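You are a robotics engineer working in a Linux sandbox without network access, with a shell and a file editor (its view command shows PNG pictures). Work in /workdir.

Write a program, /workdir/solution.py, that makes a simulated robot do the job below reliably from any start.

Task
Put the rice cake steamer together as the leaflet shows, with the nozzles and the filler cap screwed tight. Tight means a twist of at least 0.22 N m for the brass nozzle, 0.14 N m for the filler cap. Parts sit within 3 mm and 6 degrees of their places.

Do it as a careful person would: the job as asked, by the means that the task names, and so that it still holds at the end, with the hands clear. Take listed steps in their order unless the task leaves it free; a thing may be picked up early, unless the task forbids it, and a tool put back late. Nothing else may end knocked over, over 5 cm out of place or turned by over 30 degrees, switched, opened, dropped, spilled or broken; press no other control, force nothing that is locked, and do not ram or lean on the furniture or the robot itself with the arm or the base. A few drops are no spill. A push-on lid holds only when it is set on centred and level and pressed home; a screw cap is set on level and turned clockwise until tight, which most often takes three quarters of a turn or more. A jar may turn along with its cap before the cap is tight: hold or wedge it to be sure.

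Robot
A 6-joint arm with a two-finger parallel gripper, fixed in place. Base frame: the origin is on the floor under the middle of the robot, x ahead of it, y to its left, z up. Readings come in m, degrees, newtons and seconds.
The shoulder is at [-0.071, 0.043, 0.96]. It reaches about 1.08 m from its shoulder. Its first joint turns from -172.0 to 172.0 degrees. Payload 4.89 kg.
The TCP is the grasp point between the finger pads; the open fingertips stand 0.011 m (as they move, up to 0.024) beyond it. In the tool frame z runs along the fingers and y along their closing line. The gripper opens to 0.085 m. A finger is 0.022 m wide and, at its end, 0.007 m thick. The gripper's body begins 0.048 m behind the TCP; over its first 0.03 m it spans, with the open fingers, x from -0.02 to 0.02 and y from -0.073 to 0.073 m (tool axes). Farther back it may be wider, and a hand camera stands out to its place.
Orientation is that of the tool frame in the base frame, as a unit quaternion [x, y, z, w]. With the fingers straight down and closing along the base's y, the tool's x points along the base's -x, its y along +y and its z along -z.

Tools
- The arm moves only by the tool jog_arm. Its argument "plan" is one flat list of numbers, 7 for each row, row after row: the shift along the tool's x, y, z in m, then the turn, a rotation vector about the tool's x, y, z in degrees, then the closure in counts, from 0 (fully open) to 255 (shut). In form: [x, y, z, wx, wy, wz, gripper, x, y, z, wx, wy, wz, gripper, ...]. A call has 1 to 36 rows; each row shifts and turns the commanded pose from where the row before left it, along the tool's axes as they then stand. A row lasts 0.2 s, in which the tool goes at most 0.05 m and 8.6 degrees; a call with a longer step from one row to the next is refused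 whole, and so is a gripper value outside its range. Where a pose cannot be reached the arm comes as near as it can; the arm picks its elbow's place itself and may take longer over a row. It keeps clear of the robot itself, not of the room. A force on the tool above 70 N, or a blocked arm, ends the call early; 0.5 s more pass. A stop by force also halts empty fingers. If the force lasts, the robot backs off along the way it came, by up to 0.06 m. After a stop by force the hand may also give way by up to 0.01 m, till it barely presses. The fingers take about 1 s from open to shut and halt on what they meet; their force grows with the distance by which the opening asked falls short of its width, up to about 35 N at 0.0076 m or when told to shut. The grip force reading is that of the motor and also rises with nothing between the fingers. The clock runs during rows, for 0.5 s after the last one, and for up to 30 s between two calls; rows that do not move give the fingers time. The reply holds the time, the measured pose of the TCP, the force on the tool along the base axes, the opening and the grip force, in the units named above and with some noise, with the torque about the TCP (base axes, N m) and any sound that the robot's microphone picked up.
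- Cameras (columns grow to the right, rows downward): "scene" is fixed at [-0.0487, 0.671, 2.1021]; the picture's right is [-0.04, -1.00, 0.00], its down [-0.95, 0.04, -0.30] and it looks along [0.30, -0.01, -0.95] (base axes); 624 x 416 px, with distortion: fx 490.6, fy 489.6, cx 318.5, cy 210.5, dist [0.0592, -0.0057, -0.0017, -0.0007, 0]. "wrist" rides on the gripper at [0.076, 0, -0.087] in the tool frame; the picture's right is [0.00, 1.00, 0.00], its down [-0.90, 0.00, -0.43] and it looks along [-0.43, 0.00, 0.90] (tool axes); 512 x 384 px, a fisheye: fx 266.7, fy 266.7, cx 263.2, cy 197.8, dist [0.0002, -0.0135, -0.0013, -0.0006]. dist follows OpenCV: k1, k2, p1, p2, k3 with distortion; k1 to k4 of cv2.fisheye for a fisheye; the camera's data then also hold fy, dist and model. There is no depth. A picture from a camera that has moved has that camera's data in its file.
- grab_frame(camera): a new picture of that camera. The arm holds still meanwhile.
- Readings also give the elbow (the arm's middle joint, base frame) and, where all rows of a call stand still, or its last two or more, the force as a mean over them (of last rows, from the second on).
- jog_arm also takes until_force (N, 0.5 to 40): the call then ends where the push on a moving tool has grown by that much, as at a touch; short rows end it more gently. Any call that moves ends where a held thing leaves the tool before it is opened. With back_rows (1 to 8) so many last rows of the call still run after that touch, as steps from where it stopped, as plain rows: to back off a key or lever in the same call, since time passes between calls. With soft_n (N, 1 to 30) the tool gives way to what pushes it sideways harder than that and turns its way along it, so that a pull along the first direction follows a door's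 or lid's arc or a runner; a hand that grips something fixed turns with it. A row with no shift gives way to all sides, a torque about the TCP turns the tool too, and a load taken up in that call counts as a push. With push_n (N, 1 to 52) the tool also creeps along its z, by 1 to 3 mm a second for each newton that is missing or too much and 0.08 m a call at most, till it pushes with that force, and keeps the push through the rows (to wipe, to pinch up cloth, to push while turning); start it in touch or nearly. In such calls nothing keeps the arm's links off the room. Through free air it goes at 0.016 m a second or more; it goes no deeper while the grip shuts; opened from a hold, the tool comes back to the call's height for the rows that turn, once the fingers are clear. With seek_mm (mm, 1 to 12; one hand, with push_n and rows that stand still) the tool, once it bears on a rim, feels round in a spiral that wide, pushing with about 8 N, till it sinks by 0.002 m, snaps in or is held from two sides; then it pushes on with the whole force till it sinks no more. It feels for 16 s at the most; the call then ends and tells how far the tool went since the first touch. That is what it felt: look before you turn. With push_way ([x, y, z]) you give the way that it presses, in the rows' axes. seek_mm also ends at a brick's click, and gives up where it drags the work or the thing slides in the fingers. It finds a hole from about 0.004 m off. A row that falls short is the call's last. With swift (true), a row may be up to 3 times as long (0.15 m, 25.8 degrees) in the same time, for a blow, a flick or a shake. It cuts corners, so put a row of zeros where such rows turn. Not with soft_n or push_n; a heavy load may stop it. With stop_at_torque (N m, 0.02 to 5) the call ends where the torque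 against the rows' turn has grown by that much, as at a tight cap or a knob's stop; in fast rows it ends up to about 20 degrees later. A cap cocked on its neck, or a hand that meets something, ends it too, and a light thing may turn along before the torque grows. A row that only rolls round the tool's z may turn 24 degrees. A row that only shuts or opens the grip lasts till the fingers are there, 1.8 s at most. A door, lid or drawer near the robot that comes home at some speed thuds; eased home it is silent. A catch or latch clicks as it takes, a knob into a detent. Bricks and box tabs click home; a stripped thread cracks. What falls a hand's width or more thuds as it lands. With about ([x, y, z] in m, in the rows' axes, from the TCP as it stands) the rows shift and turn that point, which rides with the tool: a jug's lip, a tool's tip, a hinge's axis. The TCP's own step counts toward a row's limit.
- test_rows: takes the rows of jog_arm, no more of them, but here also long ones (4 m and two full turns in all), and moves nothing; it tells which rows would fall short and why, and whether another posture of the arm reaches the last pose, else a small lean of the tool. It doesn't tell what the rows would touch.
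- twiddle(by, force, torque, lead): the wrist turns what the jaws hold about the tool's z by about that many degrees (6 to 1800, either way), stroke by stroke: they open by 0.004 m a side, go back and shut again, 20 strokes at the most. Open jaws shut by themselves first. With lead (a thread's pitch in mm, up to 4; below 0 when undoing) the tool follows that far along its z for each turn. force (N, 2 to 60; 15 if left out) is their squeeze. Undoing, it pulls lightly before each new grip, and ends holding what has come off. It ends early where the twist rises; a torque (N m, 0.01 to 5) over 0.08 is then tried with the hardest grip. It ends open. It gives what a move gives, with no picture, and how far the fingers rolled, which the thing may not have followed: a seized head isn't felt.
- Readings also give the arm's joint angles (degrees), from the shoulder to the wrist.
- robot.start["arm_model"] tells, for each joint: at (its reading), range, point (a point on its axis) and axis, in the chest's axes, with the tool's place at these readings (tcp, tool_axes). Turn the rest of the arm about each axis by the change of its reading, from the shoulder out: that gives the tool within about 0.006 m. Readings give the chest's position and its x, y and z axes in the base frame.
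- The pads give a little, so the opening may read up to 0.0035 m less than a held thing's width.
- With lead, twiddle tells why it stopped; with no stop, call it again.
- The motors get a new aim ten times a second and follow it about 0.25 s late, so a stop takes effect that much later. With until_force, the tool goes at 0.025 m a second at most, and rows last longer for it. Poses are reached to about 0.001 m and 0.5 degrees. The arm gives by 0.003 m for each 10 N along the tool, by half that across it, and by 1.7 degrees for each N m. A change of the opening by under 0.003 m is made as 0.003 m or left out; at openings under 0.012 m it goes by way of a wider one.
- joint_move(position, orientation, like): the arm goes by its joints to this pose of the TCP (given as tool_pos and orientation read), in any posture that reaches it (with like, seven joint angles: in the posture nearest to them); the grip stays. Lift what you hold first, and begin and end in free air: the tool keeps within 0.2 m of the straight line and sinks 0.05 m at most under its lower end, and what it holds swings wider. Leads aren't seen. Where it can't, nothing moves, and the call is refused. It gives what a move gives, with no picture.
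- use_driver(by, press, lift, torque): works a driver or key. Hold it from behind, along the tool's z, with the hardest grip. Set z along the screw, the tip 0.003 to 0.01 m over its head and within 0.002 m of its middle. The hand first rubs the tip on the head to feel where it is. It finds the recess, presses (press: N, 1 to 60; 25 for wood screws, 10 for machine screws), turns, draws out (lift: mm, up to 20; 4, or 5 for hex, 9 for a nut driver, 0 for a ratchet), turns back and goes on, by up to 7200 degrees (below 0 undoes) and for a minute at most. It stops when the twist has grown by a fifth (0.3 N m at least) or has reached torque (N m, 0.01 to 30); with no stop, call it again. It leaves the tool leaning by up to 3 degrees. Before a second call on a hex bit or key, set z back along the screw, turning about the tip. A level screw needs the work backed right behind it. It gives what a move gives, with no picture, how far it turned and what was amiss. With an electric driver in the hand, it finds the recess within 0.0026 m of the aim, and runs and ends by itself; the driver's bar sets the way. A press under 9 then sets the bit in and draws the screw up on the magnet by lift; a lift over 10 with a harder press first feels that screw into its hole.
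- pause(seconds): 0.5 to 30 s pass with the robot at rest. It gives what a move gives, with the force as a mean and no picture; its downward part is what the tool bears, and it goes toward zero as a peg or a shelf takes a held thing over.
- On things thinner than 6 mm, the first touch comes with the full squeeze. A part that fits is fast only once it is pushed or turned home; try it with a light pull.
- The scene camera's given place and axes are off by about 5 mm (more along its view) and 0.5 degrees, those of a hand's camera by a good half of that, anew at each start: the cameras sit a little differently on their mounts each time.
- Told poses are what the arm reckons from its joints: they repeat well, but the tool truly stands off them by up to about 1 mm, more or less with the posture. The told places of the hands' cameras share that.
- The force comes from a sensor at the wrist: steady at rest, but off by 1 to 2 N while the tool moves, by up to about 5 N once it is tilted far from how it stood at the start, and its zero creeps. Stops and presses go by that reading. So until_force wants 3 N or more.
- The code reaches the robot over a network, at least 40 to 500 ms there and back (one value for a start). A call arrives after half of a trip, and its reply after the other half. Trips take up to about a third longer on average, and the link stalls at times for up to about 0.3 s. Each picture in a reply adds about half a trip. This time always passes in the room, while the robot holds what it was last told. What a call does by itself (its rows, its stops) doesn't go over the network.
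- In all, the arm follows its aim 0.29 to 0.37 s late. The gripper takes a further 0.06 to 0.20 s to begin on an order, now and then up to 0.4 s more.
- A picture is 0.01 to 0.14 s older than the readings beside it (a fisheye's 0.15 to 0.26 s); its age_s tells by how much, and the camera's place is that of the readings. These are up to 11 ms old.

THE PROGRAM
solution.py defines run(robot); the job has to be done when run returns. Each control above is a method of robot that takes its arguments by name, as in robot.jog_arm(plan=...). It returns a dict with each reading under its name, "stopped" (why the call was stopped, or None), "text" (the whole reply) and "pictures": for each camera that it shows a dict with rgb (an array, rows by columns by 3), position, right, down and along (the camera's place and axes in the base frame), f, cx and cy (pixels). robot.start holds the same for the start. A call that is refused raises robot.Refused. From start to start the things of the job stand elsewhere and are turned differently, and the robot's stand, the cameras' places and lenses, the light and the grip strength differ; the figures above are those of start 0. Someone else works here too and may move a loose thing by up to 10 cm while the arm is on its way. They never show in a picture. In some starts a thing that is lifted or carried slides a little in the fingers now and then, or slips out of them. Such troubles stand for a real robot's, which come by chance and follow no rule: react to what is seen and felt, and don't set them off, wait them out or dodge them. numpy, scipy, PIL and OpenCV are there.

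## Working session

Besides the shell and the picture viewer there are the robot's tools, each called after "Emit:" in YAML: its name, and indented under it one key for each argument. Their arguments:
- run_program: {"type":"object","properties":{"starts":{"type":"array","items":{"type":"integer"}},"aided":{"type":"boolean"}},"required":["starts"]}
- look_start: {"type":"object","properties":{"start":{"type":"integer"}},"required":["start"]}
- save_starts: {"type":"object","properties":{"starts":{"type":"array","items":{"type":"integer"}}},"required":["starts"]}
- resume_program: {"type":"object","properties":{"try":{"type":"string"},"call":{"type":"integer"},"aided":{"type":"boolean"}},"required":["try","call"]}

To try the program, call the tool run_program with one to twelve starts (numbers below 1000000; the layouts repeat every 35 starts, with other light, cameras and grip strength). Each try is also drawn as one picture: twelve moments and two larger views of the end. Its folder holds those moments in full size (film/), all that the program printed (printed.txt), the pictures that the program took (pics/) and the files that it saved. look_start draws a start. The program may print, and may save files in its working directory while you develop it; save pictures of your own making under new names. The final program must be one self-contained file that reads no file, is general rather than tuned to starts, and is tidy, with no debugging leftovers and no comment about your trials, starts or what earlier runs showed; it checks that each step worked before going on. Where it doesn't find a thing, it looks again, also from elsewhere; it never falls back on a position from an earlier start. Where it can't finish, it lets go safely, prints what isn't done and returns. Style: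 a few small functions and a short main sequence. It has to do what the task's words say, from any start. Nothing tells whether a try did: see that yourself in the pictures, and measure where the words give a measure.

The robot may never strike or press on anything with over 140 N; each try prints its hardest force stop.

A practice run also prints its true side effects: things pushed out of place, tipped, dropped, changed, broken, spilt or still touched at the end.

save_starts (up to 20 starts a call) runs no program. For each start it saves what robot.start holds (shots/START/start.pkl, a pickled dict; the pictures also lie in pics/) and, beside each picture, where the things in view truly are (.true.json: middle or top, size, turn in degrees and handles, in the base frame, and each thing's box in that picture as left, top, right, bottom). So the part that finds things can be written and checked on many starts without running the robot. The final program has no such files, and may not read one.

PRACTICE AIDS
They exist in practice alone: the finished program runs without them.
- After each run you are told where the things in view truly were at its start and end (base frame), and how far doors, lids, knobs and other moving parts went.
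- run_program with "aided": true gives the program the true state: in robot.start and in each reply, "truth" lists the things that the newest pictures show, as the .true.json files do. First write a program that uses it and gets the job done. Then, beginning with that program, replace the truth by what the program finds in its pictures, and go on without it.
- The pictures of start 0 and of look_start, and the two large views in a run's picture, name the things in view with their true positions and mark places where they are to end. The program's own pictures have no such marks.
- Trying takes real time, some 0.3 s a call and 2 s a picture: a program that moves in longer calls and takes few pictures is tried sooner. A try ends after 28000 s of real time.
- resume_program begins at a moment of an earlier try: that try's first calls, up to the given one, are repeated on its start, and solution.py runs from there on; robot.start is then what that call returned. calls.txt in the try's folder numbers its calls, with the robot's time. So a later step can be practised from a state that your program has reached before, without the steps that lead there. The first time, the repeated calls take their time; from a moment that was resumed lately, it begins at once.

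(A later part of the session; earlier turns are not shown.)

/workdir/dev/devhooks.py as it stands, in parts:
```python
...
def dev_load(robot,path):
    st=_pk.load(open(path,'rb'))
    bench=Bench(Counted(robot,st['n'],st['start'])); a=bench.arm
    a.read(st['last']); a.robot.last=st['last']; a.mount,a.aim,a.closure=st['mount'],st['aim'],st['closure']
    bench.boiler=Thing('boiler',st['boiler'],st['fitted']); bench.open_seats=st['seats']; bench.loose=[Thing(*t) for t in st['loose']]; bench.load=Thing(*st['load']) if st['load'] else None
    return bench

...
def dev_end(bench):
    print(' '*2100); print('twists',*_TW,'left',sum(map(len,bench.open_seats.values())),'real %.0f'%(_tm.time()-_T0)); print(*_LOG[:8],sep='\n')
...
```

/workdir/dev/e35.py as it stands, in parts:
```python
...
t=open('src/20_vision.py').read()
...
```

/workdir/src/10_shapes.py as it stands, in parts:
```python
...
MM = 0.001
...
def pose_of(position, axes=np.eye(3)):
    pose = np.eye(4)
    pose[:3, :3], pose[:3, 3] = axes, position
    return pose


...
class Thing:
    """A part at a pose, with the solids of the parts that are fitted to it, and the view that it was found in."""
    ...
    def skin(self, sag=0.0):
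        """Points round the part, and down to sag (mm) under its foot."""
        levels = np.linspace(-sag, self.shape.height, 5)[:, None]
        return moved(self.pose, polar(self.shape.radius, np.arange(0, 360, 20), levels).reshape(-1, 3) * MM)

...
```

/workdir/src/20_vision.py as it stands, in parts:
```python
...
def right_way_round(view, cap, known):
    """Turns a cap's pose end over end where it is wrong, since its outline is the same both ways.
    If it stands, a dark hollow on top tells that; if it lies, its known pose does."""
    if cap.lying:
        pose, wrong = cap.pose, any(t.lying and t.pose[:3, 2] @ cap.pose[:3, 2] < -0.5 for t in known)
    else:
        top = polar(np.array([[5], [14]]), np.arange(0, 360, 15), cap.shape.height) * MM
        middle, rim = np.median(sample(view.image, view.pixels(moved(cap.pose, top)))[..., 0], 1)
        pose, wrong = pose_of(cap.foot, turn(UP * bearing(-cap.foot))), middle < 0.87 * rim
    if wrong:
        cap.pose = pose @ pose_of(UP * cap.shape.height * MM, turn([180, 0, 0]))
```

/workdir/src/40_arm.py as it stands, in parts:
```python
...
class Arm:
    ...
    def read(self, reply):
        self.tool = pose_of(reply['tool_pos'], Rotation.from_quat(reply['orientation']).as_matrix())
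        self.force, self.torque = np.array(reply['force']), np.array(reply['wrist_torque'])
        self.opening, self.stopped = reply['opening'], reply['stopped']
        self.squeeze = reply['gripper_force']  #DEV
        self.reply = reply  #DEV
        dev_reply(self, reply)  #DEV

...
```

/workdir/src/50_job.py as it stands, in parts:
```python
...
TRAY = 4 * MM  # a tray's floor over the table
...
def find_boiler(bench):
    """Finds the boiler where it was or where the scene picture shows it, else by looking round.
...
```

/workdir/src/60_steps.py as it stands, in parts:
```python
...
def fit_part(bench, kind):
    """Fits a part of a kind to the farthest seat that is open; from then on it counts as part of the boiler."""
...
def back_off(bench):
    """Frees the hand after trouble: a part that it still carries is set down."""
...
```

```bash
cd /workdir; cat src/60_*; cat dev/t27.py; cat dev/x9.py; cat dev/x10.py; cat dev/devhooks.py
```

```text
# ---------------------------------------------------------------- the steps

def goals_at(bench, kind, place):
    """The ways in which a part may go on its seat: turned as it fits, and with a first turn if it is screwed."""
    first_turn = (0, -FIRST_TURN / 2, -FIRST_TURN) if SEATS[kind].twist else (0,)
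    return [[bench.boiler.pose @ pose_of(place * MM, turn(UP * (yaw + more))) for more in first_turn]
            for yaw in range(0, 360, 120 if kind == 'dish' else 10)]


def take_hold(bench, tool, grip, touch=0):
    """Lets the open hand down from over a part to a grasp and shuts it there. Within touch mm of the grasp
    the fingertips may meet the ground, and then stay just over it."""
    arm, up = bench.arm, np.cross(np.cross(tool[:3, 1], UP), tool[:3, 1])
    heights = steps((arm.aim - tool)[2, 3] / up[2] / MM, touch, 5) + steps(touch, -2 * bool(touch), 1.3)
    if not arm.follow([shifted(tool, up * height * MM) for height in heights], until_force=5):
        if not touch or (arm.tool - tool)[2, 3] > touch * MM:
            bench.blocked.append(tool[:3, 1])
            raise Trouble('something is in the way of the fingers')
        dev_state(arm, 'touched %.1f' % ((arm.tool - tool)[2, 3] / MM))  #DEV
        arm.follow([shifted(arm.aim, up * (finger_tip(grip.width * MM) - finger_tip(arm.opening) + 0.4 * MM))])
    arm.shut_on(grip)
    dev_state(arm, 'shut')  #DEV


def look_closely(bench, part):
    """Corrects the pose of the loose part under the hand; one that is not there is in doubt from then on."""
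    view, others = bench.arm.look(), bench.things(part)
    pose, quality = fit(view, part, (2, 2, 0.3, 0, 0, 2 * (part.kind in TURNS)), others)
    dev_fit(bench, view, 'pick', part, pose, quality)  #DEV
    if lean_of(pose) > 1:
        quality = 0
    if quality < 0.85:
        askew = fit_askew(view, part, others, [part.view] * bool(part.view))
        dev_fit(bench, view, 'askew', part, *askew)  #DEV
        if askew[1] > max(quality + 0.08, GOOD_FIT):
            pose, quality = askew
    if quality < 0.65:
        part.view = None
        raise Trouble(f'the {part.kind} is no longer where it was')
    part.pose = pose


def pick_up(bench, part, grip, grasp):
    """Has a close look at a loose part, takes it and lifts it."""
    arm, tool, bench.grip = bench.arm, part.pose @ grasp, grip
    up = np.cross(np.cross(tool[:3, 1], UP), tool[:3, 1])
    bench.travel(shifted(tool, up * (45 if part.lying else part.shape.height - grip.low + 22) * MM),
                 (grip.width + grip.play) * MM)
    look_closely(bench, part)
    take_hold(bench, part.pose @ grasp, grip, max(6, grip.width / 4) * (part.lying or part.kind == 'dish'))
    bench.loose.remove(part)
    bench.clutter += [Thing('stand', part.pose)] * bool(part.fitted)
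    bench.taken, bench.load = Thing(part.kind, part.pose), Thing(part.kind, np.linalg.inv(arm.tool) @ part.pose)
    bench.load.pose[1, 3] = np.linalg.inv(grasp)[1, 3]
    arm.lift(0.028)
    dev_lifted(bench)  #DEV


def resting_place(bench):
    """A pose on a tray for the part in hand, upright if the grasp allows it; else the one that it was taken from."""
    for lying in (False, True):
        places = bench.open_places(bench.load, lying)
        costs = pose_cost(bench.body, places @ np.linalg.inv(bench.load.pose), 0.035,
                          bench.arm.opening + EASE * MM, bench.things())
        if np.isfinite(costs).any():
            return places[np.argmin(costs + np.linspace(0, 3, len(costs)))]
    return bench.taken.pose


def put_down(bench):
    """Sets the part in hand down; at a second place, if it meets something at the first."""
    arm = bench.arm
    for last in (False, True):
        there = bench.load.at(resting_place(bench))
        tool = there.pose @ np.linalg.inv(bench.load.pose)
        bench.travel(shifted(tool, UP * 0.035))
        arm.follow([shifted(tool, UP * h * MM) for h in steps(35, 8, 5) + steps(8, -12, 1.3)], until_force=4)
        dev_state(arm, 'put down %s lean %.0f off %.1f' % (bench.held.foot, lean_of(bench.held.pose), (arm.tool - tool)[2, 3] / MM))  #DEV
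        if last or (arm.tool - tool)[2, 3] < 9 * MM:
            break
        bench.clutter.append(there)
        arm.lift(0.03)
    bench.loose.append(bench.held)
    let_go(bench, there.kind, bench.grip)


def make_way(bench, part):
    """Sets a part down anew in the open, or, if the hand cannot get at it, a neighbour of it.
    After trouble, a part that lies is taken at another place than before."""
    near = [t for t in bench.loose if apart(t.middle, part.middle) < 0.14]
    for thing in sorted(near, key=lambda t: apart(t.middle, part.middle)):
        grips = [replace(GRIPS[thing.kind], tilt=48)] + SPARE_GRIPS.get(thing.kind, []) * int(thing.lying)
        for lying in (False, True)[:1 + thing.lying]:
            goals = bench.open_places(thing, lying)[:, None]
            for grip in np.roll(grips, -max(bench.troubles - 1, 0)):
                cost, grasp, _ = plan_grasp(bench, thing, grip, goals, 0.035)
                if cost < np.inf:
                    dev_plan(bench, cost, grasp, _, thing)  #DEV
                    pick_up(bench, thing, grip, grasp)
                    measure_load(bench, bench.arm.look(), 0)
                    return put_down(bench)
    raise Trouble(f'the {part.kind} cannot be reached')


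def fetch(bench, kind, place):
    """Picks up a loose part of a kind, if need be after standing it up or making room.
    Gives the pose that it is to take, in the boiler's frame."""
    goals, rise = goals_at(bench, kind, place), (SEATS[kind].entry + 15) * MM
    for _ in range(6):
        parts = search(bench, kind)
        for grip in [GRIPS[kind], *HIGH_GRIPS.get(kind, [])]:
            plans = [(*plan_grasp(bench, part, grip, goals, rise), part) for part in parts if not part.lying]
            cost, grasp, goal, part = min(plans, key=lambda plan: plan[0], default=[np.inf] * 4)
            if cost < np.inf:
                dev_plan(bench, cost, grasp, goal, part)  #DEV
                print('   grip low', grip.low)  #DEV
                pick_up(bench, part, grip, grasp)
                return np.linalg.inv(bench.boiler.pose) @ goal
        make_way(bench, parts[0])
    raise Trouble(f'no {kind} can be taken to its seat')


def measure_load(bench, view, enough=0.5):
    """Finds how the part sits in the fingers: as it was, unless the picture shows that it has slid down or swung."""
    arm = bench.arm
    arm.make_sure_of(bench.grip)
    pads = pose_of(moved(arm.tool, (0, 0, 0.012)), turn(UP * bearing(arm.tool[:3, 0])))
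    spread = np.array((2, 0.7, 2, 2, 3, 2) if bench.load.kind == 'dish' else (2, 0.5, 2, 0.5, 3, 0))
    pose, quality = None, -1
    notes = ''  #DEV
    for share in (0.2, 0.2 + 5 * np.eye(6)[2], 1, 3):
        tried = fit(view, bench.held, spread * share, (), pads)
        notes += '%.2f/' % tried[1]  #DEV
        if tried[1] > quality + 0.08:
            pose, quality = tried
    dev_fit(bench, view, 'held', bench.held, pose, quality, notes)  #DEV
    if quality < enough:
        raise Trouble(f'the {bench.load.kind} does not sit in the fingers as it should')
    bench.load.pose = np.linalg.inv(arm.tool) @ pose


def measure_boiler(bench, view, others):
    pose, quality = fit(view, bench.boiler, (2, 2, 0, 0, 0, 1.2), others)
    dev_fit(bench, view, 'boiler', bench.boiler, pose, quality)  #DEV
    if quality < 0.6:
        raise Trouble('the boiler is no longer where it was')
    bench.boiler.pose = pose


def set_on(bench, goal):
    """Brings the part in hand over its seat and lets it down until it bears there, feeling round on a rim."""
    arm, kind = bench.arm, bench.load.kind
    seat = SEATS[kind]

    def tool_at(height):
        return shifted(bench.boiler.pose @ goal @ np.linalg.inv(bench.load.pose), UP * height * MM)

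    def seated():
        arm.make_sure_of(bench.grip)
        dev_state(arm, 'down, short by %.1f' % ((arm.tool - tool_at(seat.thread))[2, 3] / MM))  #DEV
        return abs((arm.tool - tool_at(seat.thread))[2, 3]) < (2.8 if seat.thread else seat.entry / 3) * MM

    back = polar(-(bench.load.shape.radius + 10) * MM, bearing(tool_at(0)[:3, 0]))
    stands = np.array([bench.body.drawn_in(shifted(tool_at(seat.entry + more), back)) for more in range(28, 200, 10)])
    bench.travel(stands[np.argmax(bench.body.room(stands, arm.opening, bench.things(), bench.load) > 0.018)])
    view = arm.look()
    measure_load(bench, view)
    measure_boiler(bench, view, [bench.held])
    for _ in range(3):
        bench.travel(tool_at(seat.entry + 8))
        measure_load(bench, arm.look())
        dev_offset(bench)  #DEV
        arm.settle(tool_at(seat.entry + 4))
        dev_err(arm, tool_at(seat.entry + 4))  #DEV
        inside, near = seat.entry - 5, min(seat.entry - 5, seat.thread + 6)
        heights = steps(seat.entry + 4, inside, 1.3) + steps(inside, near, 4) + steps(near, seat.thread - 10, 1.3)
        if arm.follow([tool_at(height) for height in heights], until_force=4):
            raise Trouble(f'the {kind} does not bear on its seat')
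        if seated():
            return
        arm.follow([], rest=4, push_n=6, push_way=(-arm.tool[2, :3]).tolist(), seek_mm=4)
        arm.aim = arm.tool
        if seated():
            return
        arm.lift(max(tool_at(seat.entry + 8)[2, 3] - arm.tool[2, 3], 0.008))
    raise Trouble(f'the {kind} does not go on its seat')


def let_go(bench, kind, grip):
    """Opens the fingers and lifts them off a part."""
    bench.load = None
    bench.arm.follow([(grip.width + EASE) * MM])
    bench.arm.lift((SHAPES[kind].height - grip.low + 14 + 30 * (kind == 'sleeve')) * MM)


def check(bench, kind, place):
    """Sees, if need be from other sides, that a part sits on its seat or on the start of its thread."""
    for roll in (None, -90, 90):
        if roll:
            find_boiler(bench)
        part = bench.seated(kind, place, SEATS[kind].thread)
        view = bench.look_at(part.foot, 0.28, roll, 5) if roll else bench.arm.look()
        boiler, quality = fit(view, bench.boiler, (2, 2, 0, 0, 0, 1.2), [part])
        dev_fit(bench, view, 'boiler', bench.boiler, boiler, quality)  #DEV
        if quality > 0.7:
            bench.boiler.pose = boiler
        part = bench.seated(kind, place, SEATS[kind].thread)
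        pose, quality = fit(view, part, (1.5, 1.5, 1.5, 0.5, 0.5, 0), [bench.boiler])
        dev_fit(bench, view, 'check', part, pose, quality)  #DEV
        if quality > 0.65 and np.linalg.norm(pose[:3, 3] - part.foot) < 5 * MM:
            return
    raise Trouble(f'the {kind} is not in its place')


def place_part(bench, kind, place):
    """Takes a part of a kind and leaves it on its seat, a threaded one with a first turn.
    One that slipped out right over the seat may be there already."""
    arm, bench.turned = bench.arm, 0
    for part in bench.loose:
        if apart(part.pose, bench.seated(kind, place).pose) < 0.02:
            bench.loose.remove(part)
            return check(bench, kind, place)
    set_on(bench, fetch(bench, kind, place))
    if SEATS[kind].thread:
        arm.follow(helix(arm.aim, bench.held.foot, steps(0, FIRST_TURN, 20), MM / FIRST_TURN), stop_at_torque=0.2)
        dev_state(arm, 'first turn')  #DEV
        bench.turned = FIRST_TURN
    let_go(bench, kind, bench.grip)
    check(bench, kind, place)


def come_over(bench, part, tool, grip):
    bench.travel(shifted(tool, UP * (part.shape.height - grip.low + 12) * MM), (grip.width + EASE) * MM)


def screw_down(bench, kind, place):
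    """Turns a part down its thread, stroke by stroke and slowly at the end, until it is snug."""
    arm, part = bench.arm, bench.seated(kind, place)
    sink = SEATS[kind].thread * MM / THREAD_TURN
    grip, grasp, stroke = plan_strokes(bench, part, [GRIPS[kind]], 128)[0]
    print('   stroke', stroke, 'tilt', 180 - lean_of(grasp))  #DEV

    def start():
        return shifted(part.pose @ grasp, UP * sink * max(THREAD_TURN - bench.turned, 0))

    come_over(bench, part, start(), grip)
    take_hold(bench, start(), grip)
    for _ in range(int(1.5 * THREAD_TURN / stroke) + 2):
        fast = np.clip(THREAD_TURN - 60 - bench.turned, 0, stroke)
        free = (arm.follow(helix(start(), part.foot, steps(0, fast, 23.5), sink), stop_at_torque=0.2)
                and arm.follow(helix(start(), part.foot, steps(fast, stroke, 6), sink), stop_at_torque=0.13))
        done = (bearing(start()[:3, 1]) - bearing(arm.aim[:3, 1]) + 10) % 360 - 10
        bench.turned += done
        dev_state(arm, 'stroke %.0f turned %.0f' % (done, bench.turned))  #DEV
        if not free and bench.turned > THREAD_TURN - 60:
            return let_go(bench, kind, grip)
        arm.follow([(grip.width + EASE) * MM, *helix(start(), part.foot, steps(done, 0, 23.5))], rest=2)
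        if arm.sync():
            arm.settle(start())
        arm.shut_on(grip)
    raise Trouble(f'the {kind} does not go down its thread')


def tighten(bench, kind, place):
    """Grips a part that is snug, well inside the room for turning it, and turns it on by small steps
    until the wrist feels its twist. After trouble, it takes another grip or grips at another angle."""
    arm, twist, part = bench.arm, SEATS[kind].twist, bench.seated(kind, place)

    def felt():
        return (arm.torque + np.cross(arm.tool[:3, 3] - part.foot, arm.force))[2]

    plans = plan_strokes(bench, part, WRENCHES[kind], 48)
    grip, grasp, stroke = plans[bench.troubles % len(plans)]
    print('   wrench', stroke, 'tilt', 180 - lean_of(grasp), 'grip', WRENCHES[kind].index(grip))  #DEV
    lead = (0.25, 0.45, 0.6)[bench.troubles // len(plans) % 3] * stroke
    start = helix(part.pose @ grasp, part.foot, [lead])[0]
    for _ in range(4):
        come_over(bench, part, start, grip)
        idle = most = felt()
        take_hold(bench, start, grip)
        for pose in helix(start, part.foot, steps(0, min(0.85 * stroke - lead, 44), 2)):
            arm.follow([pose], rest=1)
            most = max(most, felt())
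            print(' %.2f' % (felt() - idle), end='')  #DEV
            if most - idle > twist:
                break
        dev_state(arm, 'idle %.2f' % idle)  #DEV
        let_go(bench, kind, grip)
        dev_twist(most - felt())  #DEV
        if most - felt() > 0.87 * twist:
            print(f'The {kind} is tight at {most - felt():.2f} N m.')
            return
    raise Trouble(f'the {kind} does not get tight')


def fit_part(bench, kind):
    """Fits a part of a kind to the farthest seat that is open; from then on it counts as part of the boiler."""
    seats = bench.open_seats[kind]
    seats.sort(key=lambda place: np.linalg.norm(bench.seated(kind, place).foot - bench.body.base))
    x0, y0, z0 = place = seats[-1]
    for step in (place_part, screw_down, tighten) if SEATS[kind].thread else (place_part,):
        persist(bench, step, kind, place)
    bench.boiler.fitted += tuple((x + x0, y + y0, foot + z0, top + z0, *rest)
                                 for x, y, foot, top, *rest in SHAPES[kind].solids)
    seats.pop()
    dev_save(bench, kind + ' done')  #DEV


def back_off(bench):
    """Frees the hand after trouble: a part that it still carries is set down."""
    arm = bench.arm
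    arm.follow([], rest=3)
    if bench.load and arm.opening > 0.8 * MM:
        return put_down(bench)
    if bench.load:
        bench.loose.append(bench.taken.at(shifted(bench.taken.pose, (bench.held.foot - bench.taken.foot) * (1, 1, 0))))
    bench.load = None
    arm.follow([min(arm.opening + EASE * MM, 0.085)] * (arm.closure == 255))
    arm.lift(0.06)


def persist(bench, step, *arguments):
    """Does a step; after trouble it backs off, looks for the boiler anew and tries again."""
    bench.blocked = []
    for bench.troubles in range(6):
        try:
            if bench.troubles:
                back_off(bench)
                find_boiler(bench)
            return step(bench, *arguments)
        except (Trouble, bench.arm.robot.Refused) as trouble:
            print('Trouble:', trouble)
            dev_trouble(bench, trouble)  #DEV
    raise Trouble(f'{step.__name__} did not work')


def run(robot):
    robot = Counted(robot)  #DEV
    bench = Bench(robot)
    try:
        persist(bench, survey)
        dev_save(bench, 'surveyed')  #DEV
        if dev_order(bench): return dev_end(bench)  #DEV
        for kind, seats in bench.open_seats.items():
            while seats:
                fit_part(bench, kind)
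    except Trouble:
        print('Not done:', ', '.join(kind for kind, seats in bench.open_seats.items() if seats))
    with suppress(Trouble, robot.Refused):
        back_off(bench)
    dev_end(bench)  #DEV
import pickle,sys,numpy as np,importlib.util,glob
sp=importlib.util.spec_from_file_location('s','solution.py'); s=importlib.util.module_from_spec(sp); sys.modules['s']=s; sp.loader.exec_module(s)
R=[]
for f in sorted(glob.glob('runs/01[6-9]*/v*_loose.pkl')+glob.glob('runs/02*/v*_loose.pkl')):
    d=pickle.load(open(f,'rb')); C=[s.Thing(*x) for x in d['things'] if x[0]=='cap']
    if not C or C[0].lying: continue
    v=s.View(d['lens'],np.eye(4),d['tool'],d['opening']); v.pose=d['pose']; cap=C[0]
    if v.shows(cap.skin()).mean()<0.6: continue
    p,q=s.fit(v,cap,(2,2,0,0,0,0))
    if q<0.78: continue
    top=s.polar(np.array([[5],[14]]),np.arange(0,360,15),22)*1e-3
    m,r=np.median(s.sample(v.image,v.pixels(s.moved(p,top)))[...,0],1); R.append((round(float(m/r),2),f[5:22]))
R.sort(); print(len(R),R[:14],R[-3:])
def run(robot):
    st=_pk.load(open('/workdir/shots/28/start.pkl','rb')); now=robot.start
    bench=Bench(Counted(robot,97,st)); a=bench.arm
    a.read(now); a.aim=a.tool; a.closure=255*(1-0.008/0.085)
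    pose,a.mount=_pk.load(open('/workdir/dev/c28.pkl','rb'))
    bench.boiler=Thing('boiler',pose); bench.body.ground=bench.table+TRAY
    for kind in ('dish','nozzle'):
        seats=bench.open_seats[kind]; seats.sort(key=lambda p: np.linalg.norm(bench.seated(kind,p).foot-bench.body.base))
        x0,y0,z0=seats.pop(); bench.boiler.fitted+=tuple((x+x0,y+y0,f+z0,t+z0,*r) for x,y,f,t,*r in SHAPES[kind].solids)
    P={'dish':[(334,831)],'nozzle':[(190,800),(235,747),(281,693)],'tube':[(639,432),(685,377),(719,310)],'sleeve':[(572,375),(619,321),(665,266)],'stick':[(782,393)],'cap':[(718,470)]}
    bench.loose=[Thing(k,pose_of(np.r_[p,744]*MM)) for k in P for p in P[k]]
    bench.trays=[ConvexHull(np.vstack([t.skin()[:,:2] for t in g])) for g in (bench.loose[4:],bench.loose[:4])]
    del bench.loose[2]; del bench.loose[0]
    find_boiler(bench)
    try:
        while bench.open_seats['nozzle']: fit_part(bench,'nozzle')
    except Trouble: print('Not done')
    dev_end(bench)
_rng=np.random.default_rng()
_DROPS=[]; _FORCE=[False]
def dev_lifted(bench):
    arm,kind=bench.arm,bench.load.kind
    if bench.taken.lying:
        _LOG.append('%s lying %.0f d %.0f %s'%(kind,lean_of(bench.taken.pose),apart(bench.taken.middle,bench.boiler.pose)*1000,type(bench.grip).__name__)); _FORCE[0]=False
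    if bench.taken.lying or kind in _DROPS or kind not in ('nozzle','cap','sleeve'): return
    b0=bearing(bench.taken.foot-bench.boiler.foot)
    for _ in range(600):
        a=b0+_rng.uniform(-35,35); h=_rng.uniform(0,360); tilt=_rng.uniform(40,58); z=_rng.uniform(0.025,0.06)
        foot=bench.boiler.foot+polar(_rng.uniform(0.112,0.135),a)
        pose=pose_of(foot+UP*z,turn(polar(tilt,h+90))@turn(UP*_rng.uniform(0,360))@bench.held.pose[:3,:3])
        tool=pose@np.linalg.inv(bench.load.pose)
        if pose_cost(bench.body,tool,0.03,arm.opening+0.02,bench.things())<6 and clearance(bench.load.at(pose).skin(),0,bench.things())>0.004: break
    else: return
    _DROPS.append(kind); _FORCE[0]=_rng.random()<0.6
    bench.travel(shifted(tool,UP*0.03)); arm.follow([tool],0.015,rest=2)
    arm.follow([min(arm.opening+0.02,0.085)],rest=3)
    arm.lift(0.04); arm.follow([0.0])
    raise Trouble('drill %s'%kind)
_pg=plan_grasp
def plan_grasp(bench, thing, grip, goals, rise):
    if _FORCE[0] and thing.lying and not isinstance(grip,EndGrip) and thing.kind in ('nozzle','cap','sleeve'):
        g=SPARE_GRIPS[thing.kind][-1]
        if any(np.isfinite(pose_cost(bench.body,thing.pose@G,0.05,(g.width+g.play)*MM,bench.things(thing))).any() for c,G in g.choices(thing)): return np.inf,None,None
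    return _pg(bench, thing, grip, goals, rise)
def dev_order(bench):
    for kind in ('dish','nozzle','cap','tube','sleeve'):
        try: fit_part(bench,kind)
        except Trouble:
            _LOG.append('FAILED '+kind)
            if kind!='cap': break
    return True
def dev_end(bench):
    print(' '*2400); print('left',sum(map(len,bench.open_seats.values())),'real %.0f'%(_tm.time()-_T0)); print(*[l[:48] for l in _LOG[:16]],sep='\n')

import pickle as _pk
np.set_printoptions(suppress=True, precision=4, linewidth=200)
NAMES={'steamer boiler':'boiler','drip dish':'dish','bamboo tube':'tube','rattan sleeve':'sleeve','push stick':'stick','brass nozzle':'nozzle','filler cap':'cap'}
_N=[0]; _TR=[None]; import time as _tm; _T0=_tm.time()
def dev_reply(arm, reply):
    extra=[l for l in reply['text'].split('\n') if l.split(':')[0] not in ('time_s','mean force','tool_pos','orientation','force','wrist_torque','opening','gripper_force','joint angles','elbow','chest position','chest axes',"joints allow a turn about the tool's z of") and l.strip()]
    if extra: print('   t=%.1f'%reply['time_s'],' | '.join(extra)[:230])
def dev_state(arm,tag):
    print('   %s t=%.1f p=%s F=%s T=%s w=%.1f sq=%.0f'%(tag,arm.reply['time_s'],(arm.tool[:3,3]*1000).round(1),arm.force,arm.torque,arm.opening*1000,arm.squeeze))
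def dev_draw(view,things,tag,others=()):
    s=2
    im=cv2.resize(np.asarray(view.lens['rgb'])[:,:,::-1],None,fx=s,fy=s,interpolation=cv2.INTER_CUBIC)
    for t in things:
        p,n=outline(view,t,[o for o in list(things)+list(others) if o is not t])
        if len(p):
            for q in view.pixels(moved(t.pose,p)): cv2.circle(im,tuple(int(v) for v in np.rint(((q+.5)*s-.5)*16)),10,(0,255,0),-1,cv2.LINE_AA,4)
    _N[0]+=1
    cv2.imwrite('v%03d_%s.jpg'%(_N[0],tag),im,[cv2.IMWRITE_JPEG_QUALITY,88])
    lens={k:v for k,v in view.lens.items()}
    _pk.dump(dict(lens=lens,pose=view.pose,tool=view.tool,opening=view.opening,things=[(t.kind,t.pose,t.fitted) for t in things],others=[(t.kind,t.pose,t.fitted) for t in others],truth=_TR[0]),open('v%03d_%s.pkl'%(_N[0],tag),'wb'))
def dev_loose(bench,view):
    print('   loose',' '.join('%s(%.0f,%.0f%s)'%(t.kind[:2],t.foot[0]*1000,t.foot[1]*1000,' L%.0f'%lean_of(t.pose) if lean_of(t.pose)>1 else '') for t in bench.loose))
    dev_draw(view,bench.loose,'loose')

class Counted:
    def __init__(s,robot,n=0,start=None): s._r=robot; s.n=n; s.start=start or robot.start; s.last=robot.start
    def __getattr__(s,name):
        f=getattr(s._r,name)
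        if name=='Refused': return f
        def g(**k):
            s.n+=1; r=f(**k)
            if 'tool_pos' in r: s.last=r
            if name=='grab_frame': _TR[0]=r.get('truth')
            return r
        return g
def dev_save(bench,tag):
    a=bench.arm
    if tag=='surveyed':
        for t in a.robot.start.get('truth') or []:
            if 'boiler' in t['name'] and abs(wrapped(t['yaw']-bearing(bench.boiler.pose[:3,0])))>5: dev_note('WRONG YAW')
        if len(bench.loose)!=12: dev_note('survey saw %d'%len(bench.loose))
    st=dict(n=a.robot.n,start=a.robot.start,last={k:v for k,v in a.robot.last.items() if k!='pictures'},mount=a.mount,aim=a.aim,closure=a.closure,boiler=bench.boiler.pose,fitted=bench.boiler.fitted,seats=bench.open_seats,loose=[(t.kind,t.pose) for t in bench.loose],load=(bench.load.kind,bench.load.pose) if bench.load else None)
    _pk.dump(st,open('state_%d.pkl'%a.robot.n,'wb')); print('== saved',tag,'call',a.robot.n,'t=%.0f real=%.0f cpu=%.0f'%(a.reply['time_s'],_tm.time()-_T0,_tm.process_time()))
def dev_load(robot,path):
    st=_pk.load(open(path,'rb'))
    bench=Bench(Counted(robot,st['n'],st['start'])); a=bench.arm
    a.read(st['last']); a.robot.last=st['last']; a.mount,a.aim,a.closure=st['mount'],st['aim'],st['closure']
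    bench.boiler=Thing('boiler',st['boiler'],st['fitted']); bench.open_seats=st['seats']; bench.loose=[Thing(*t) for t in st['loose']]; bench.load=Thing(*st['load']) if st['load'] else None
    return bench

def dev_plan(bench,cost,grasp,goal,part):
    b=bench.body; a,c=part.pose@grasp,goal@grasp
    print('plan %s (%.0f,%.0f) cost %.1f tilt %.0f pick slack %.0f roll %.0f place slack %.0f roll %.0f'%(part.kind,*part.foot[:2]*1000,cost,np.degrees(np.arcsin(grasp[2,0])),b.slack(a)*1000,b.roll(a),b.slack(c)*1000,b.roll(c)))
def dev_truth(kind,pose):
    T=[t for t in _TR[0] or [] if NAMES.get(t['name'])==kind]
    if not T or kind=='boiler': return ''
    c=moved(pose,UP*SHAPES[kind].height/2000)
    t=min(T,key=lambda t:np.linalg.norm(c-t['centre']))
    return 'err %s tilt %s'%(((c-t['centre'])*1000).round(1),t.get('tilt'))
def dev_fit(bench,view,tag,thing,pose,q,note=''):
    print('   '+note,'%s %s q %.2f moved %s turn %s lean %.1f %s [v%d]'%(tag,thing.kind,q,((pose-thing.pose)[:3,3]*1000).round(1),turn_of(pose[:3,:3]@thing.pose[:3,:3].T).round(1),lean_of(pose),dev_truth(thing.kind,pose),_N[0]+1))
    dev_draw(view,[thing.at(pose)],tag+'_'+thing.kind,[] if tag=='held' else [t for t in bench.things(thing)+([bench.held] if bench.load else [])])
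def dev_err(arm,pose):
    print('   off',((arm.tool-pose)[:3,3]*1000).round(1),turn_of(arm.tool[:3,:3]@pose[:3,:3].T).round(1))

PEEK=[False]
def dev_peek(bench,part):
    if PEEK[0]:
        bench.arm.look()
        print('      truth',[(t['centre'],t['yaw'],t['tilt']) for t in _TR[0] or [] if NAMES.get(t['name']) in (part.kind,'boiler') and np.hypot(*(part.foot-t['centre'])[:2])<0.06])
OFFSET=[0]
def dev_offset(bench): pass
def dev_order(bench): return False
def dev_lifted(bench): pass
def dev_note(s): _LOG.append(s); print('NOTE',s)
_LOG=[];_TW=[]
def dev_twist(t): print('   twist %.3f'%t); _TW.append('%.2f'%t)
def dev_end(bench):
    print(' '*2100); print('twists',*_TW,'left',sum(map(len,bench.open_seats.values())),'real %.0f'%(_tm.time()-_T0)); print(*_LOG[:8],sep='\n')
def dev_trouble(bench,trouble):
    _LOG.append('t=%.0f %s'%(bench.arm.reply['time_s'],str(trouble)[:70]))
    a=bench.arm; dev_state(a,'TROUBLE call %d'%a.robot.n)
    for cam in ('wrist','scene'):
        v=a.look(cam); dev_draw(v,[],'trouble_'+cam)
    print('      truth',[(t['name'],t['centre'],t['tilt']) for t in _TR[0] or [] if t['name'] in NAMES])
```

```bash
cd /workdir; python3 dev/build.py >/dev/null; sed -e 's/print(len(R),R\[:14\],R\[-3:\])/print(len(R)); print([r for r in R if r[0]<0.99]); print(np.histogram([r[0] for r in R],np.arange(0.65,1.2,0.025)))/' dev/t27.py > dev/t29.py; time python3 dev/t29.py; cat dev/build.py; cat dev/lg.sh
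```

```text
175
[(0.71, '017_start71/v057_'), (0.71, '017_start71/v066_'), (0.73, '026_start283/v044'), (0.73, '026_start283/v053'), (0.74, '017_start71/v048_'), (0.74, '026_start290/v028'), (0.74, '026_start290/v054'), (0.75, '026_start283/v063'), (0.75, '026_start290/v037'), (0.76, '017_start71/v075_'), (0.76, '026_start283/v025'), (0.76, '026_start290/v031'), (0.76, '026_start290/v040'), (0.77, '026_start283/v034'), (0.78, '026_start290/v025'), (0.79, '017_start71/v039_')]
(array([  0,   0,   2,   7,   5,   2,   0,   0,   0,   0,   0,   0,   0,   0,   0,   7,  23, 109,  19,   1,   0]), array([0.65 , 0.675, 0.7  , 0.725, 0.75 , 0.775, 0.8  , 0.825, 0.85 , 0.875, 0.9  , 0.925, 0.95 , 0.975, 1.   , 1.025, 1.05 , 1.075, 1.1  , 1.125, 1.15 , 1.175]))
import sys,glob,re
final='final' in sys.argv
extra=[a for a in sys.argv[1:] if a.endswith('.py')]
s=''.join(open(f).read() for f in sorted(glob.glob('src/*.py')))
if final: s=''.join(l for l in s.splitlines(True) if '#DEV' not in l).rstrip()+'\n'
else: s+=open('dev/devhooks.py').read()+''.join(open(f).read() for f in extra)
open('solution.py','w').write(s)
compile(s,'solution.py','exec')
#!/bin/bash
grep -v "loose\|truth" runs/$1/printed.txt | sed 's/the force on the tool changed by as much as was asked.*/force/; s/; the commanded pose.*//; s/the torque grew by the amount asked/torque/' | cut -c1-${2:-175}
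real	0m26.291s
user	0m25.018s
sys	0m1.549s
```

```bash
cd /workdir; sed -i 's/middle < 0.87 \* rim/middle < 0.9 * rim/' src/20_vision.py; ls runs/026_start283 | grep -v "^v" ; dev/lg.sh 026_start283 170 | grep -n "saved\|TROUBLE\|Trouble\|plan\|put down" | head -50; sed -n 115,135p runs/026_start283/calls.txt | cut -c1-160
```

```text
calls.txt
film.png
printed.txt
solution.py
state_113.pkl
state_25.pkl
state_358.pkl
state_398.pkl
state_44.pkl
6:== saved surveyed call 25 t=58 real=166 cpu=11
7:plan dish (205,926) cost 5.6 tilt 0 pick slack 68 roll -98 place slack 171 roll -42
19:== saved dish done call 44 t=92 real=325 cpu=15
20:plan nozzle (114,834) cost 3.1 tilt 0 pick slack 89 roll -93 place slack 92 roll -83
24:Trouble: drill nozzle
25:   TROUBLE call 58 t=122.3 p=[253.  686.3 846.4] F=[ 0.2  1.2 -0.5] T=[-0.13 -0.03 -0.01] w=0.0 sq=15
27:plan nozzle (162,785) cost 3.4 tilt 0 pick slack 134 roll 73 place slack 93 roll 97
52:== saved nozzle done call 113 t=245 real=909 cpu=37
53:plan cap (615,587) cost 3.3 tilt 0 pick slack 119 roll -153 place slack 125 roll -117
57:Trouble: drill cap
58:   TROUBLE call 127 t=278.6 p=[539.8 668.7 830.7] F=[ 0.2 -1.8 -1.5] T=[ 0.19  0.18 -0.13] w=0.0 sq=16
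60:plan cap (572,679) cost 1.2 tilt 0 pick slack 75 roll 84 place slack 126 roll 83
84:Trouble: the cap does not go on its seat
85:   TROUBLE call 166 t=394.3 p=[399.2 711.4 874.3] F=[-0.7  0.  -0.1] T=[ 0.01 -0.08  0.  ] w=32.0 sq=21
87:   put down [0.1655 0.7858 0.7449] lean 0 off 1.2 t=404.6 p=[164.3 786.2 777.6] F=[-0.3  0.1  0.7] T=[ 0.01 -0.03  0.02] w=32.0 sq=21
89:plan cap (166,787) cost 1.5 tilt 0 pick slack 153 roll 123 place slack 126 roll 103
114:Trouble: the cap does not go on its seat
115:   TROUBLE call 208 t=519.2 p=[397.2 713.  873. ] F=[-0.5 -0.6  0.5] T=[ 0.1  -0.06  0.  ] w=31.6 sq=21
117:   put down [0.1645 0.7868 0.7458] lean 0 off 2.1 t=529.1 p=[163.3 787.7 776.7] F=[ 0.1 -0.1  1.6] T=[0.04 0.05 0.  ] w=31.6 sq=21
119:plan cap (164,787) cost 2.1 tilt 0 pick slack 132 roll -7 place slack 126 roll -57
143:Trouble: the cap does not go on its seat
144:   TROUBLE call 252 t=647.6 p=[401.  711.  870.3] F=[-0.2  0.1 -0.1] T=[-0.01 -0.04 -0.03] w=32.0 sq=20
146:   put down [0.1656 0.7865 0.7445] lean 0 off 0.8 t=657.7 p=[165.4 786.3 773.3] F=[0.3 0.1 1.4] T=[-0.01  0.03  0.  ] w=32.0 sq=22
148:plan cap (166,786) cost 1.1 tilt 0 pick slack 137 roll -98 place slack 126 roll -97
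173:Trouble: the cap does not go on its seat
174:   TROUBLE call 295 t=776.2 p=[402.7 710.  873.9] F=[ 0.7 -0.3  0. ] T=[ 0.04  0.1  -0.02] w=32.0 sq=20
176:   put down [0.1655 0.7862 0.7464] lean 0 off 2.7 t=786.3 p=[167.7 785.4 777.4] F=[-0.5  0.1  1.1] T=[-0.01 -0.1   0.  ] w=32.0 sq=21
178:plan cap (164,786) cost 1.1 tilt 0 pick slack 127 roll 73 place slack 126 roll 73
203:Trouble: the cap does not go on its seat
204:   TROUBLE call 338 t=905.3 p=[398.2 711.8 873.6] F=[0.2 0.1 0.3] T=[-0.02  0.03 -0.01] w=30.9 sq=21
205:plan tube (539,543) cost 0.0 tilt 0 pick slack 193 roll 78 place slack 75 roll 77
218:== saved tube done call 358 t=955 real=4338 cpu=148
219:plan sleeve (477,481) cost 1.3 tilt 0 pick slack 291 roll 77 place slack 82 roll 76
223:Trouble: drill sleeve
224:   TROUBLE call 372 t=984.4 p=[510.7 622.5 838.4] F=[ 0.1 -1.1 -1.4] T=[ 0.16  0.1  -0.06] w=0.0 sq=15
226:plan sleeve (530,431) cost 2.2 tilt 0 pick slack 290 roll 40 place slack 82 roll 37
238:== saved sleeve done call 398 t=1051 real=4640 cpu=176
115 248.2 s grab_frame
116 253.7 s jog_arm
117 256.0 s jog_arm
118 256.2 s grab_frame
119 258.8 s jog_arm
120 260.7 s jog_arm
121 262.4 s jog_arm
122 269.9 s jog_arm
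123 271.4 s jog_arm
124 273.0 s jog_arm
125 274.9 s jog_arm
126 276.9 s jog_arm
127 278.6 s jog_arm
128 278.8 s grab_frame
129 279.1 s grab_frame
130 280.5 s jog_arm
131 282.2 s jog_arm
132 284.4 s jog_arm
133 288.9 s jog_arm
134 289.1 s grab_frame
135 301.2 s jog_arm
```

```bash
cd /workdir; grep -n "loose" runs/026_start283/printed.txt | cut -c1-260 | head -20; grep -n "truth" runs/026_start283/printed.txt | cut -c1-900 | head -3
```

```text
6:   loose ca(614,587) tu(625,425) tu(590,491) tu(539,542) sl(529,429) sl(554,359) sl(478,480) st(686,517)
7:   loose di(205,926) no(163,785) no(113,834) no(63,883) ca(614,587) tu(625,425) tu(590,491) tu(539,542) sl(529,429) sl(554,359) sl(478,480) st(686,517)
9:   loose di(205,926) no(163,784) no(112,834) no(63,883) ca(614,587) tu(625,425) tu(590,491) tu(539,542) sl(529,429) sl(554,359) sl(478,480) st(686,517)
23:   loose no(163,785) no(114,834) no(63,884) ca(614,587) tu(625,425) tu(590,491) tu(539,542) sl(529,429) sl(554,359) sl(478,480) st(686,517)
32:   loose no(162,785) no(280,712) no(63,884) ca(614,587) tu(625,425) tu(590,491) tu(539,542) sl(529,429) sl(554,359) sl(478,480) st(686,517)
59:   loose no(280,712) no(63,884) ca(615,587) tu(540,542) tu(591,491) tu(625,425) sl(478,480) sl(555,359) sl(529,429) st(686,517)
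68:   loose no(280,712) no(63,884) ca(572,679) tu(541,542) tu(625,425) tu(591,491) sl(480,480) sl(531,430) sl(555,359) st(686,517)
99:   loose no(63,883) no(280,712) ca(166,787 L5) tu(541,542) tu(625,425) tu(591,491) sl(480,480) sl(531,430) sl(555,359) st(686,517)
131:   loose no(62,883) no(280,710) ca(164,787) tu(541,542) tu(625,425) tu(591,491) sl(480,480) sl(531,430) sl(555,359) st(686,517)
162:   loose no(281,712) no(63,883) ca(166,786 L1) tu(541,542) tu(625,425) tu(591,491) sl(480,480) sl(531,430) sl(555,359) st(686,517)
194:   loose no(63,884) no(281,712) ca(164,786 L2) tu(541,542) tu(625,425) tu(591,491) sl(480,480) sl(531,430) sl(555,359) st(686,517)
223:   loose no(63,884) no(281,712) tu(539,543) tu(590,492) tu(625,425) sl(554,360) sl(529,430) sl(478,481) st(685,517)
238:   loose no(63,884) no(281,712) tu(590,493) tu(624,426) sl(553,360) sl(529,431) sl(477,481) st(685,518)
247:   loose no(63,884) no(281,712) tu(624,426) tu(590,493) sl(530,431) sl(489,649) sl(553,360) st(685,518)
30:      truth [('steamer boiler', [0.403, 0.713, 0.788], 0), ('drip dish', [0.4, 0.713, 0.826], 0), ('bamboo tube', [0.54, 0.542, 0.799], 0), ('rattan sleeve', [0.478, 0.481, 0.764], 0), ('bamboo tube', [0.59, 0.491, 0.799], 0), ('rattan sleeve', [0.529, 0.43, 0.764], 0), ('bamboo tube', [0.624, 0.425, 0.799], 0), ('rattan sleeve', [0.553, 0.36, 0.764], 0), ('push stick', [0.686, 0.516, 0.813], 0), ('brass nozzle', [0.064, 0.884, 0.76], 0), ('brass nozzle', [0.282, 0.71, 0.756], 0), ('brass nozzle', [0.163, 0.785, 0.76], 0), ('filler cap', [0.615, 0.587, 0.755], 0)]
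66:      truth [('steamer boiler', [0.402, 0.713, 0.788], 0), ('drip dish', [0.4, 0.713, 0.826], 0), ('bamboo tube', [0.54, 0.542, 0.799], 0), ('rattan sleeve', [0.478, 0.481, 0.764], 0), ('bamboo tube', [0.59, 0.491, 0.799], 0), ('rattan sleeve', [0.529, 0.43, 0.764], 0), ('bamboo tube', [0.624, 0.425, 0.799], 0), ('rattan sleeve', [0.553, 0.36, 0.764], 0), ('push stick', [0.686, 0.516, 0.813], 0), ('brass nozzle', [0.064, 0.884, 0.76], 0), ('brass nozzle', [0.282, 0.71, 0.756], 0), ('brass nozzle', [0.372, 0.759, 0.837], 0), ('filler cap', [0.573, 0.679, 0.751], 180)]
95:      truth [('steamer boiler', [0.402, 0.713, 0.788], 0), ('drip dish', [0.4, 0.713, 0.826], 0), ('bamboo tube', [0.54, 0.542, 0.799], 0), ('bamboo tube', [0.59, 0.491, 0.799], 0), ('rattan sleeve', [0.529, 0.43, 0.764], 0), ('bamboo tube', [0.624, 0.425, 0.799], 0), ('rattan sleeve', [0.553, 0.36, 0.764], 0), ('push stick', [0.686, 0.516, 0.813], 0), ('brass nozzle', [0.064, 0.884, 0.76], 0), ('brass nozzle', [0.282, 0.71, 0.756], 0), ('brass nozzle', [0.372, 0.759, 0.837], 0), ('filler cap', [0.4, 0.711, 0.852], 180)]
```

```bash
cd /workdir; cat > dev/x11.py <<'EOF'
def run(robot):
    now=robot.start
    bench=dev_load(robot,'/workdir/runs/026_start283/state_113.pkl'); a=bench.arm
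    a.read(now); a.aim=a.tool; a.closure=255; a.robot.n=127
    bench.body.ground=bench.table+TRAY
    P={'dish':[(205,926)],'nozzle':[(163,785),(113,834),(63,883)],'tube':[(625,425),(590,491),(539,542)],'sleeve':[(529,429),(554,359),(478,480)],'stick':[(686,517)],'cap':[(614,587)]}
    L=[Thing(k,pose_of(np.r_[p,744]*MM)) for k in P for p in P[k]]
    bench.trays=[ConvexHull(np.vstack([t.skin()[:,:2] for t in g])) for g in (L[4:],L[:4])]
    back_off(bench); find_boiler(bench)
    try: fit_part(bench,'cap')
    except Trouble: print('Not done')
    dev_end(bench)
EOF
python3 dev/build.py dev/x11.py
```

```text
(no output)
```

Emit:
resume_program:
  try: "026_start283"
  call: 127
  aided: true

```text
start 283: the program ran to its end; ended at 480 s after 74 calls; force stops 0; side effects: none; picture: runs/027_start283/film.png
truly, at the start (base frame, m): steamer boiler middle [0.403, 0.713, 0.788], turned -89.0 degrees; drip dish middle [0.205, 0.926, 0.752], turned -20.0 degrees; bamboo tube middle [0.54, 0.542, 0.799], turned -45.0 degrees; rattan sleeve middle [0.478, 0.481, 0.764], turned -45.0 degrees; bamboo tube middle [0.59, 0.491, 0.799], turned -5.0 degrees; rattan sleeve middle [0.529, 0.43, 0.764], turned -45.0 degrees; bamboo tube middle [0.624, 0.425, 0.799], turned 106.0 degrees; rattan sleeve middle [0.553, 0.36, 0.764], turned -45.0 degrees; push stick middle [0.686, 0.516, 0.813], turned -45.0 degrees; brass nozzle middle [0.064, 0.884, 0.76], turned -45.0 degrees; brass nozzle middle [0.113, 0.834, 0.76], turned -45.0 degrees; brass nozzle middle [0.163, 0.785, 0.76], turned -45.0 degrees; filler cap middle [0.615, 0.587, 0.755], turned -45.0 degrees
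truly, at the end (base frame, m): steamer boiler middle [0.402, 0.713, 0.788], turned -89.0 degrees; drip dish middle [0.4, 0.713, 0.826], turned -89.0 degrees; bamboo tube middle [0.165, 0.788, 0.799], turned -45.0 degrees; rattan sleeve middle [0.478, 0.481, 0.764], turned -45.0 degrees; bamboo tube middle [0.59, 0.491, 0.799], turned -5.0 degrees; rattan sleeve middle [0.529, 0.43, 0.764], turned -45.0 degrees; bamboo tube middle [0.624, 0.425, 0.799], turned 106.0 degrees; rattan sleeve middle [0.553, 0.36, 0.764], turned -45.0 degrees; push stick middle [0.686, 0.516, 0.813], turned -45.0 degrees; brass nozzle middle [0.064, 0.884, 0.76], turned -45.0 degrees; brass nozzle middle [0.282, 0.71, 0.756], turned 168.0 degrees; brass nozzle middle [0.372, 0.759, 0.837], turned -90.0 degrees; filler cap middle [0.573, 0.679, 0.751], turned 77.0 degrees; bamboo tube tray middle [0.587, 0.488, 0.752], turned -45.0 degrees; leaflet middle [0.555, 0.949, 0.873], turned -48.0 degrees
'brass nozzle', [0.064, 0.884, 0.76], 0), ('brass nozzle', [0.282, 0.71, 0.756], 0), ('brass nozzle', [0.372, 0.759, 0.837], 0), ('filler cap', [0.573, 0.679, 0.751], 180)]
Not done
                                                                                                                                                                                                                                                                                                                                                                                                                                                                                                                                                                                                                                                                                                                                                                                                                                                                                                                                                                                                                                                                                                                                                                                                                                                                        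                                                                                                                                                                                                                                                                                                                                                                                                                                                                                                                                                                                                                                                                                                                                                                                                                                                                                                            
twists left 10 real 1076
t=354 the cap cannot be reached
t=381 the cap cannot be reached
t=403 the cap cannot be reached
t=425 the cap cannot be reached
t=447 the cap cannot be reached
t=475 the cap cannot be reached
```

```bash
cd /workdir; dev/lg.sh 027_start283 170 | head -40; ls runs/027_start283 | head -60; grep loose runs/027_start283/printed.txt | cut -c1-200
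```

```text
boiler [0.3996 0.7127 0.7398] 0.9224744439125061
plan tube (539,542) cost 0.1 tilt 0 pick slack 193 roll -92 place slack 85 roll -95
    pick tube q 0.96 moved [0.  0.8 0. ] turn [0. 0. 0.] lean 0.0 err [-0.5  0.6 -0.2] tilt 0 [v2]
   shut t=334.7 p=[539.7 543.3 846.5] F=[-0.2 -0.6  1.4] T=[ 0.11 -0.04  0.03] w=33.7 sq=21
   0.94/0.95/0.95/0.95/ held tube q 0.94 moved [0.1 0.1 0.3] turn [0.1 0.  0. ] lean 0.1 err [-0.2 -0.   0.1] tilt 0 [v3]
   t=346.8 stopped in row 17: force
   put down [0.1646 0.7879 0.7437] lean 0 off -0.0 t=346.8 p=[164.1 787.9 846.2] F=[0.2 0.7 0.8] T=[-0.06  0.04  0.02] w=33.7 sq=21
Trouble: the cap cannot be reached
   TROUBLE call 149 t=353.7 p=[ 546.1  692.  1008.1] F=[0.  0.3 0.9] T=[-0.03  0.01  0.  ] w=42.2 sq=0
boiler [0.3996 0.7127 0.7398] 0.8860203623771667
Trouble: the cap cannot be reached
   TROUBLE call 159 t=380.6 p=[ 593.4  656.1 1009.7] F=[-0.3 -0.2  1.1] T=[ 0.01 -0.03  0.01] w=42.2 sq=0
boiler [0.3996 0.7126 0.7398] 0.8871384263038635
Trouble: the cap cannot be reached
   TROUBLE call 169 t=403.4 p=[ 575.9  608.1 1001.2] F=[0.2 0.  0.3] T=[-0.03  0.01  0.04] w=42.2 sq=0
boiler [0.3999 0.7129 0.7398] 0.89400714635849
Trouble: the cap cannot be reached
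   TROUBLE call 179 t=424.7 p=[ 554.1  653.9 1009.8] F=[-0.2 -0.2  1.2] T=[ 0.   -0.01  0.01] w=42.2 sq=0
boiler [0.3999 0.7128 0.7398] 0.892536461353302
Trouble: the cap cannot be reached
   TROUBLE call 189 t=446.8 p=[ 544.5  695.  1010.3] F=[-0.5  0.1  0.3] T=[-0.01 -0.05 -0.01] w=42.2 sq=0
boiler [0.3998 0.7128 0.7398] 0.9002424478530884
Trouble: the cap cannot be reached
   TROUBLE call 199 t=475.3 p=[ 593.3  656.8 1009.5] F=[-0.2 -1.   0.2] T=[ 0.14 -0.02 -0.02] w=42.2 sq=0
Not done
                                                                                                                                                                          
twists left 10 real 1076
t=354 the cap cannot be reached
t=381 the cap cannot be reached
t=403 the cap cannot be reached
t=425 the cap cannot be reached
t=447 the cap cannot be reached
t=475 the cap cannot be reached
calls.txt
film
film.png
pics
printed.txt
solution.py
v001_loose.jpg
v001_loose.pkl
v002_pick_tube.jpg
v002_pick_tube.pkl
v003_held_tube.jpg
v003_held_tube.pkl
v004_loose.jpg
v004_loose.pkl
v005_trouble_wrist.jpg
v005_trouble_wrist.pkl
v006_trouble_scene.jpg
v006_trouble_scene.pkl
v007_loose.jpg
v007_loose.pkl
v008_trouble_wrist.jpg
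v008_trouble_wrist.pkl
v009_trouble_scene.jpg
v009_trouble_scene.pkl
v010_loose.jpg
v010_loose.pkl
v011_trouble_wrist.jpg
v011_trouble_wrist.pkl
v012_trouble_scene.jpg
v012_trouble_scene.pkl
v013_loose.jpg
v013_loose.pkl
v014_trouble_wrist.jpg
v014_trouble_wrist.pkl
v015_trouble_scene.jpg
v015_trouble_scene.pkl
v016_loose.jpg
v016_loose.pkl
v017_trouble_wrist.jpg
v017_trouble_wrist.pkl
v018_trouble_scene.jpg
v018_trouble_scene.pkl
v019_loose.jpg
v019_loose.pkl
v020_trouble_wrist.jpg
v020_trouble_wrist.pkl
v021_trouble_scene.jpg
v021_trouble_scene.pkl
   loose no(280,712) no(63,884) ca(572,677 L180) tu(591,491) tu(625,425) tu(539,542) sl(555,359) sl(529,429) sl(478,479) st(686,517)
   loose no(280,712) no(63,884) ca(572,678 L180) tu(592,491) tu(625,425) tu(165,788) sl(530,429) sl(479,480) sl(555,359) st(686,517)
   loose no(280,712) no(63,884) ca(573,678 L180) tu(592,492) tu(625,425) tu(165,788) sl(530,430) sl(479,480) sl(555,359) st(686,517)
   loose no(63,884) no(280,712) ca(573,678 L180) tu(592,491) tu(625,425) tu(165,788) sl(531,429) sl(479,480) sl(555,359) st(686,517)
   loose no(63,884) no(280,712) ca(571,678 L180) tu(591,492) tu(626,426) tu(165,788) sl(531,429) sl(479,480) sl(555,359) st(686,518)
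   loose no(63,884) no(280,712) ca(572,678 L180) tu(592,491) tu(626,426) tu(165,788) sl(479,479) sl(530,429) sl(555,359) st(686,518)
   loose no(63,884) no(280,712) ca(572,679 L180) tu(592,492) tu(626,426) tu(165,788) sl(479,481) sl(531,430) sl(555,359) st(686,518)
```

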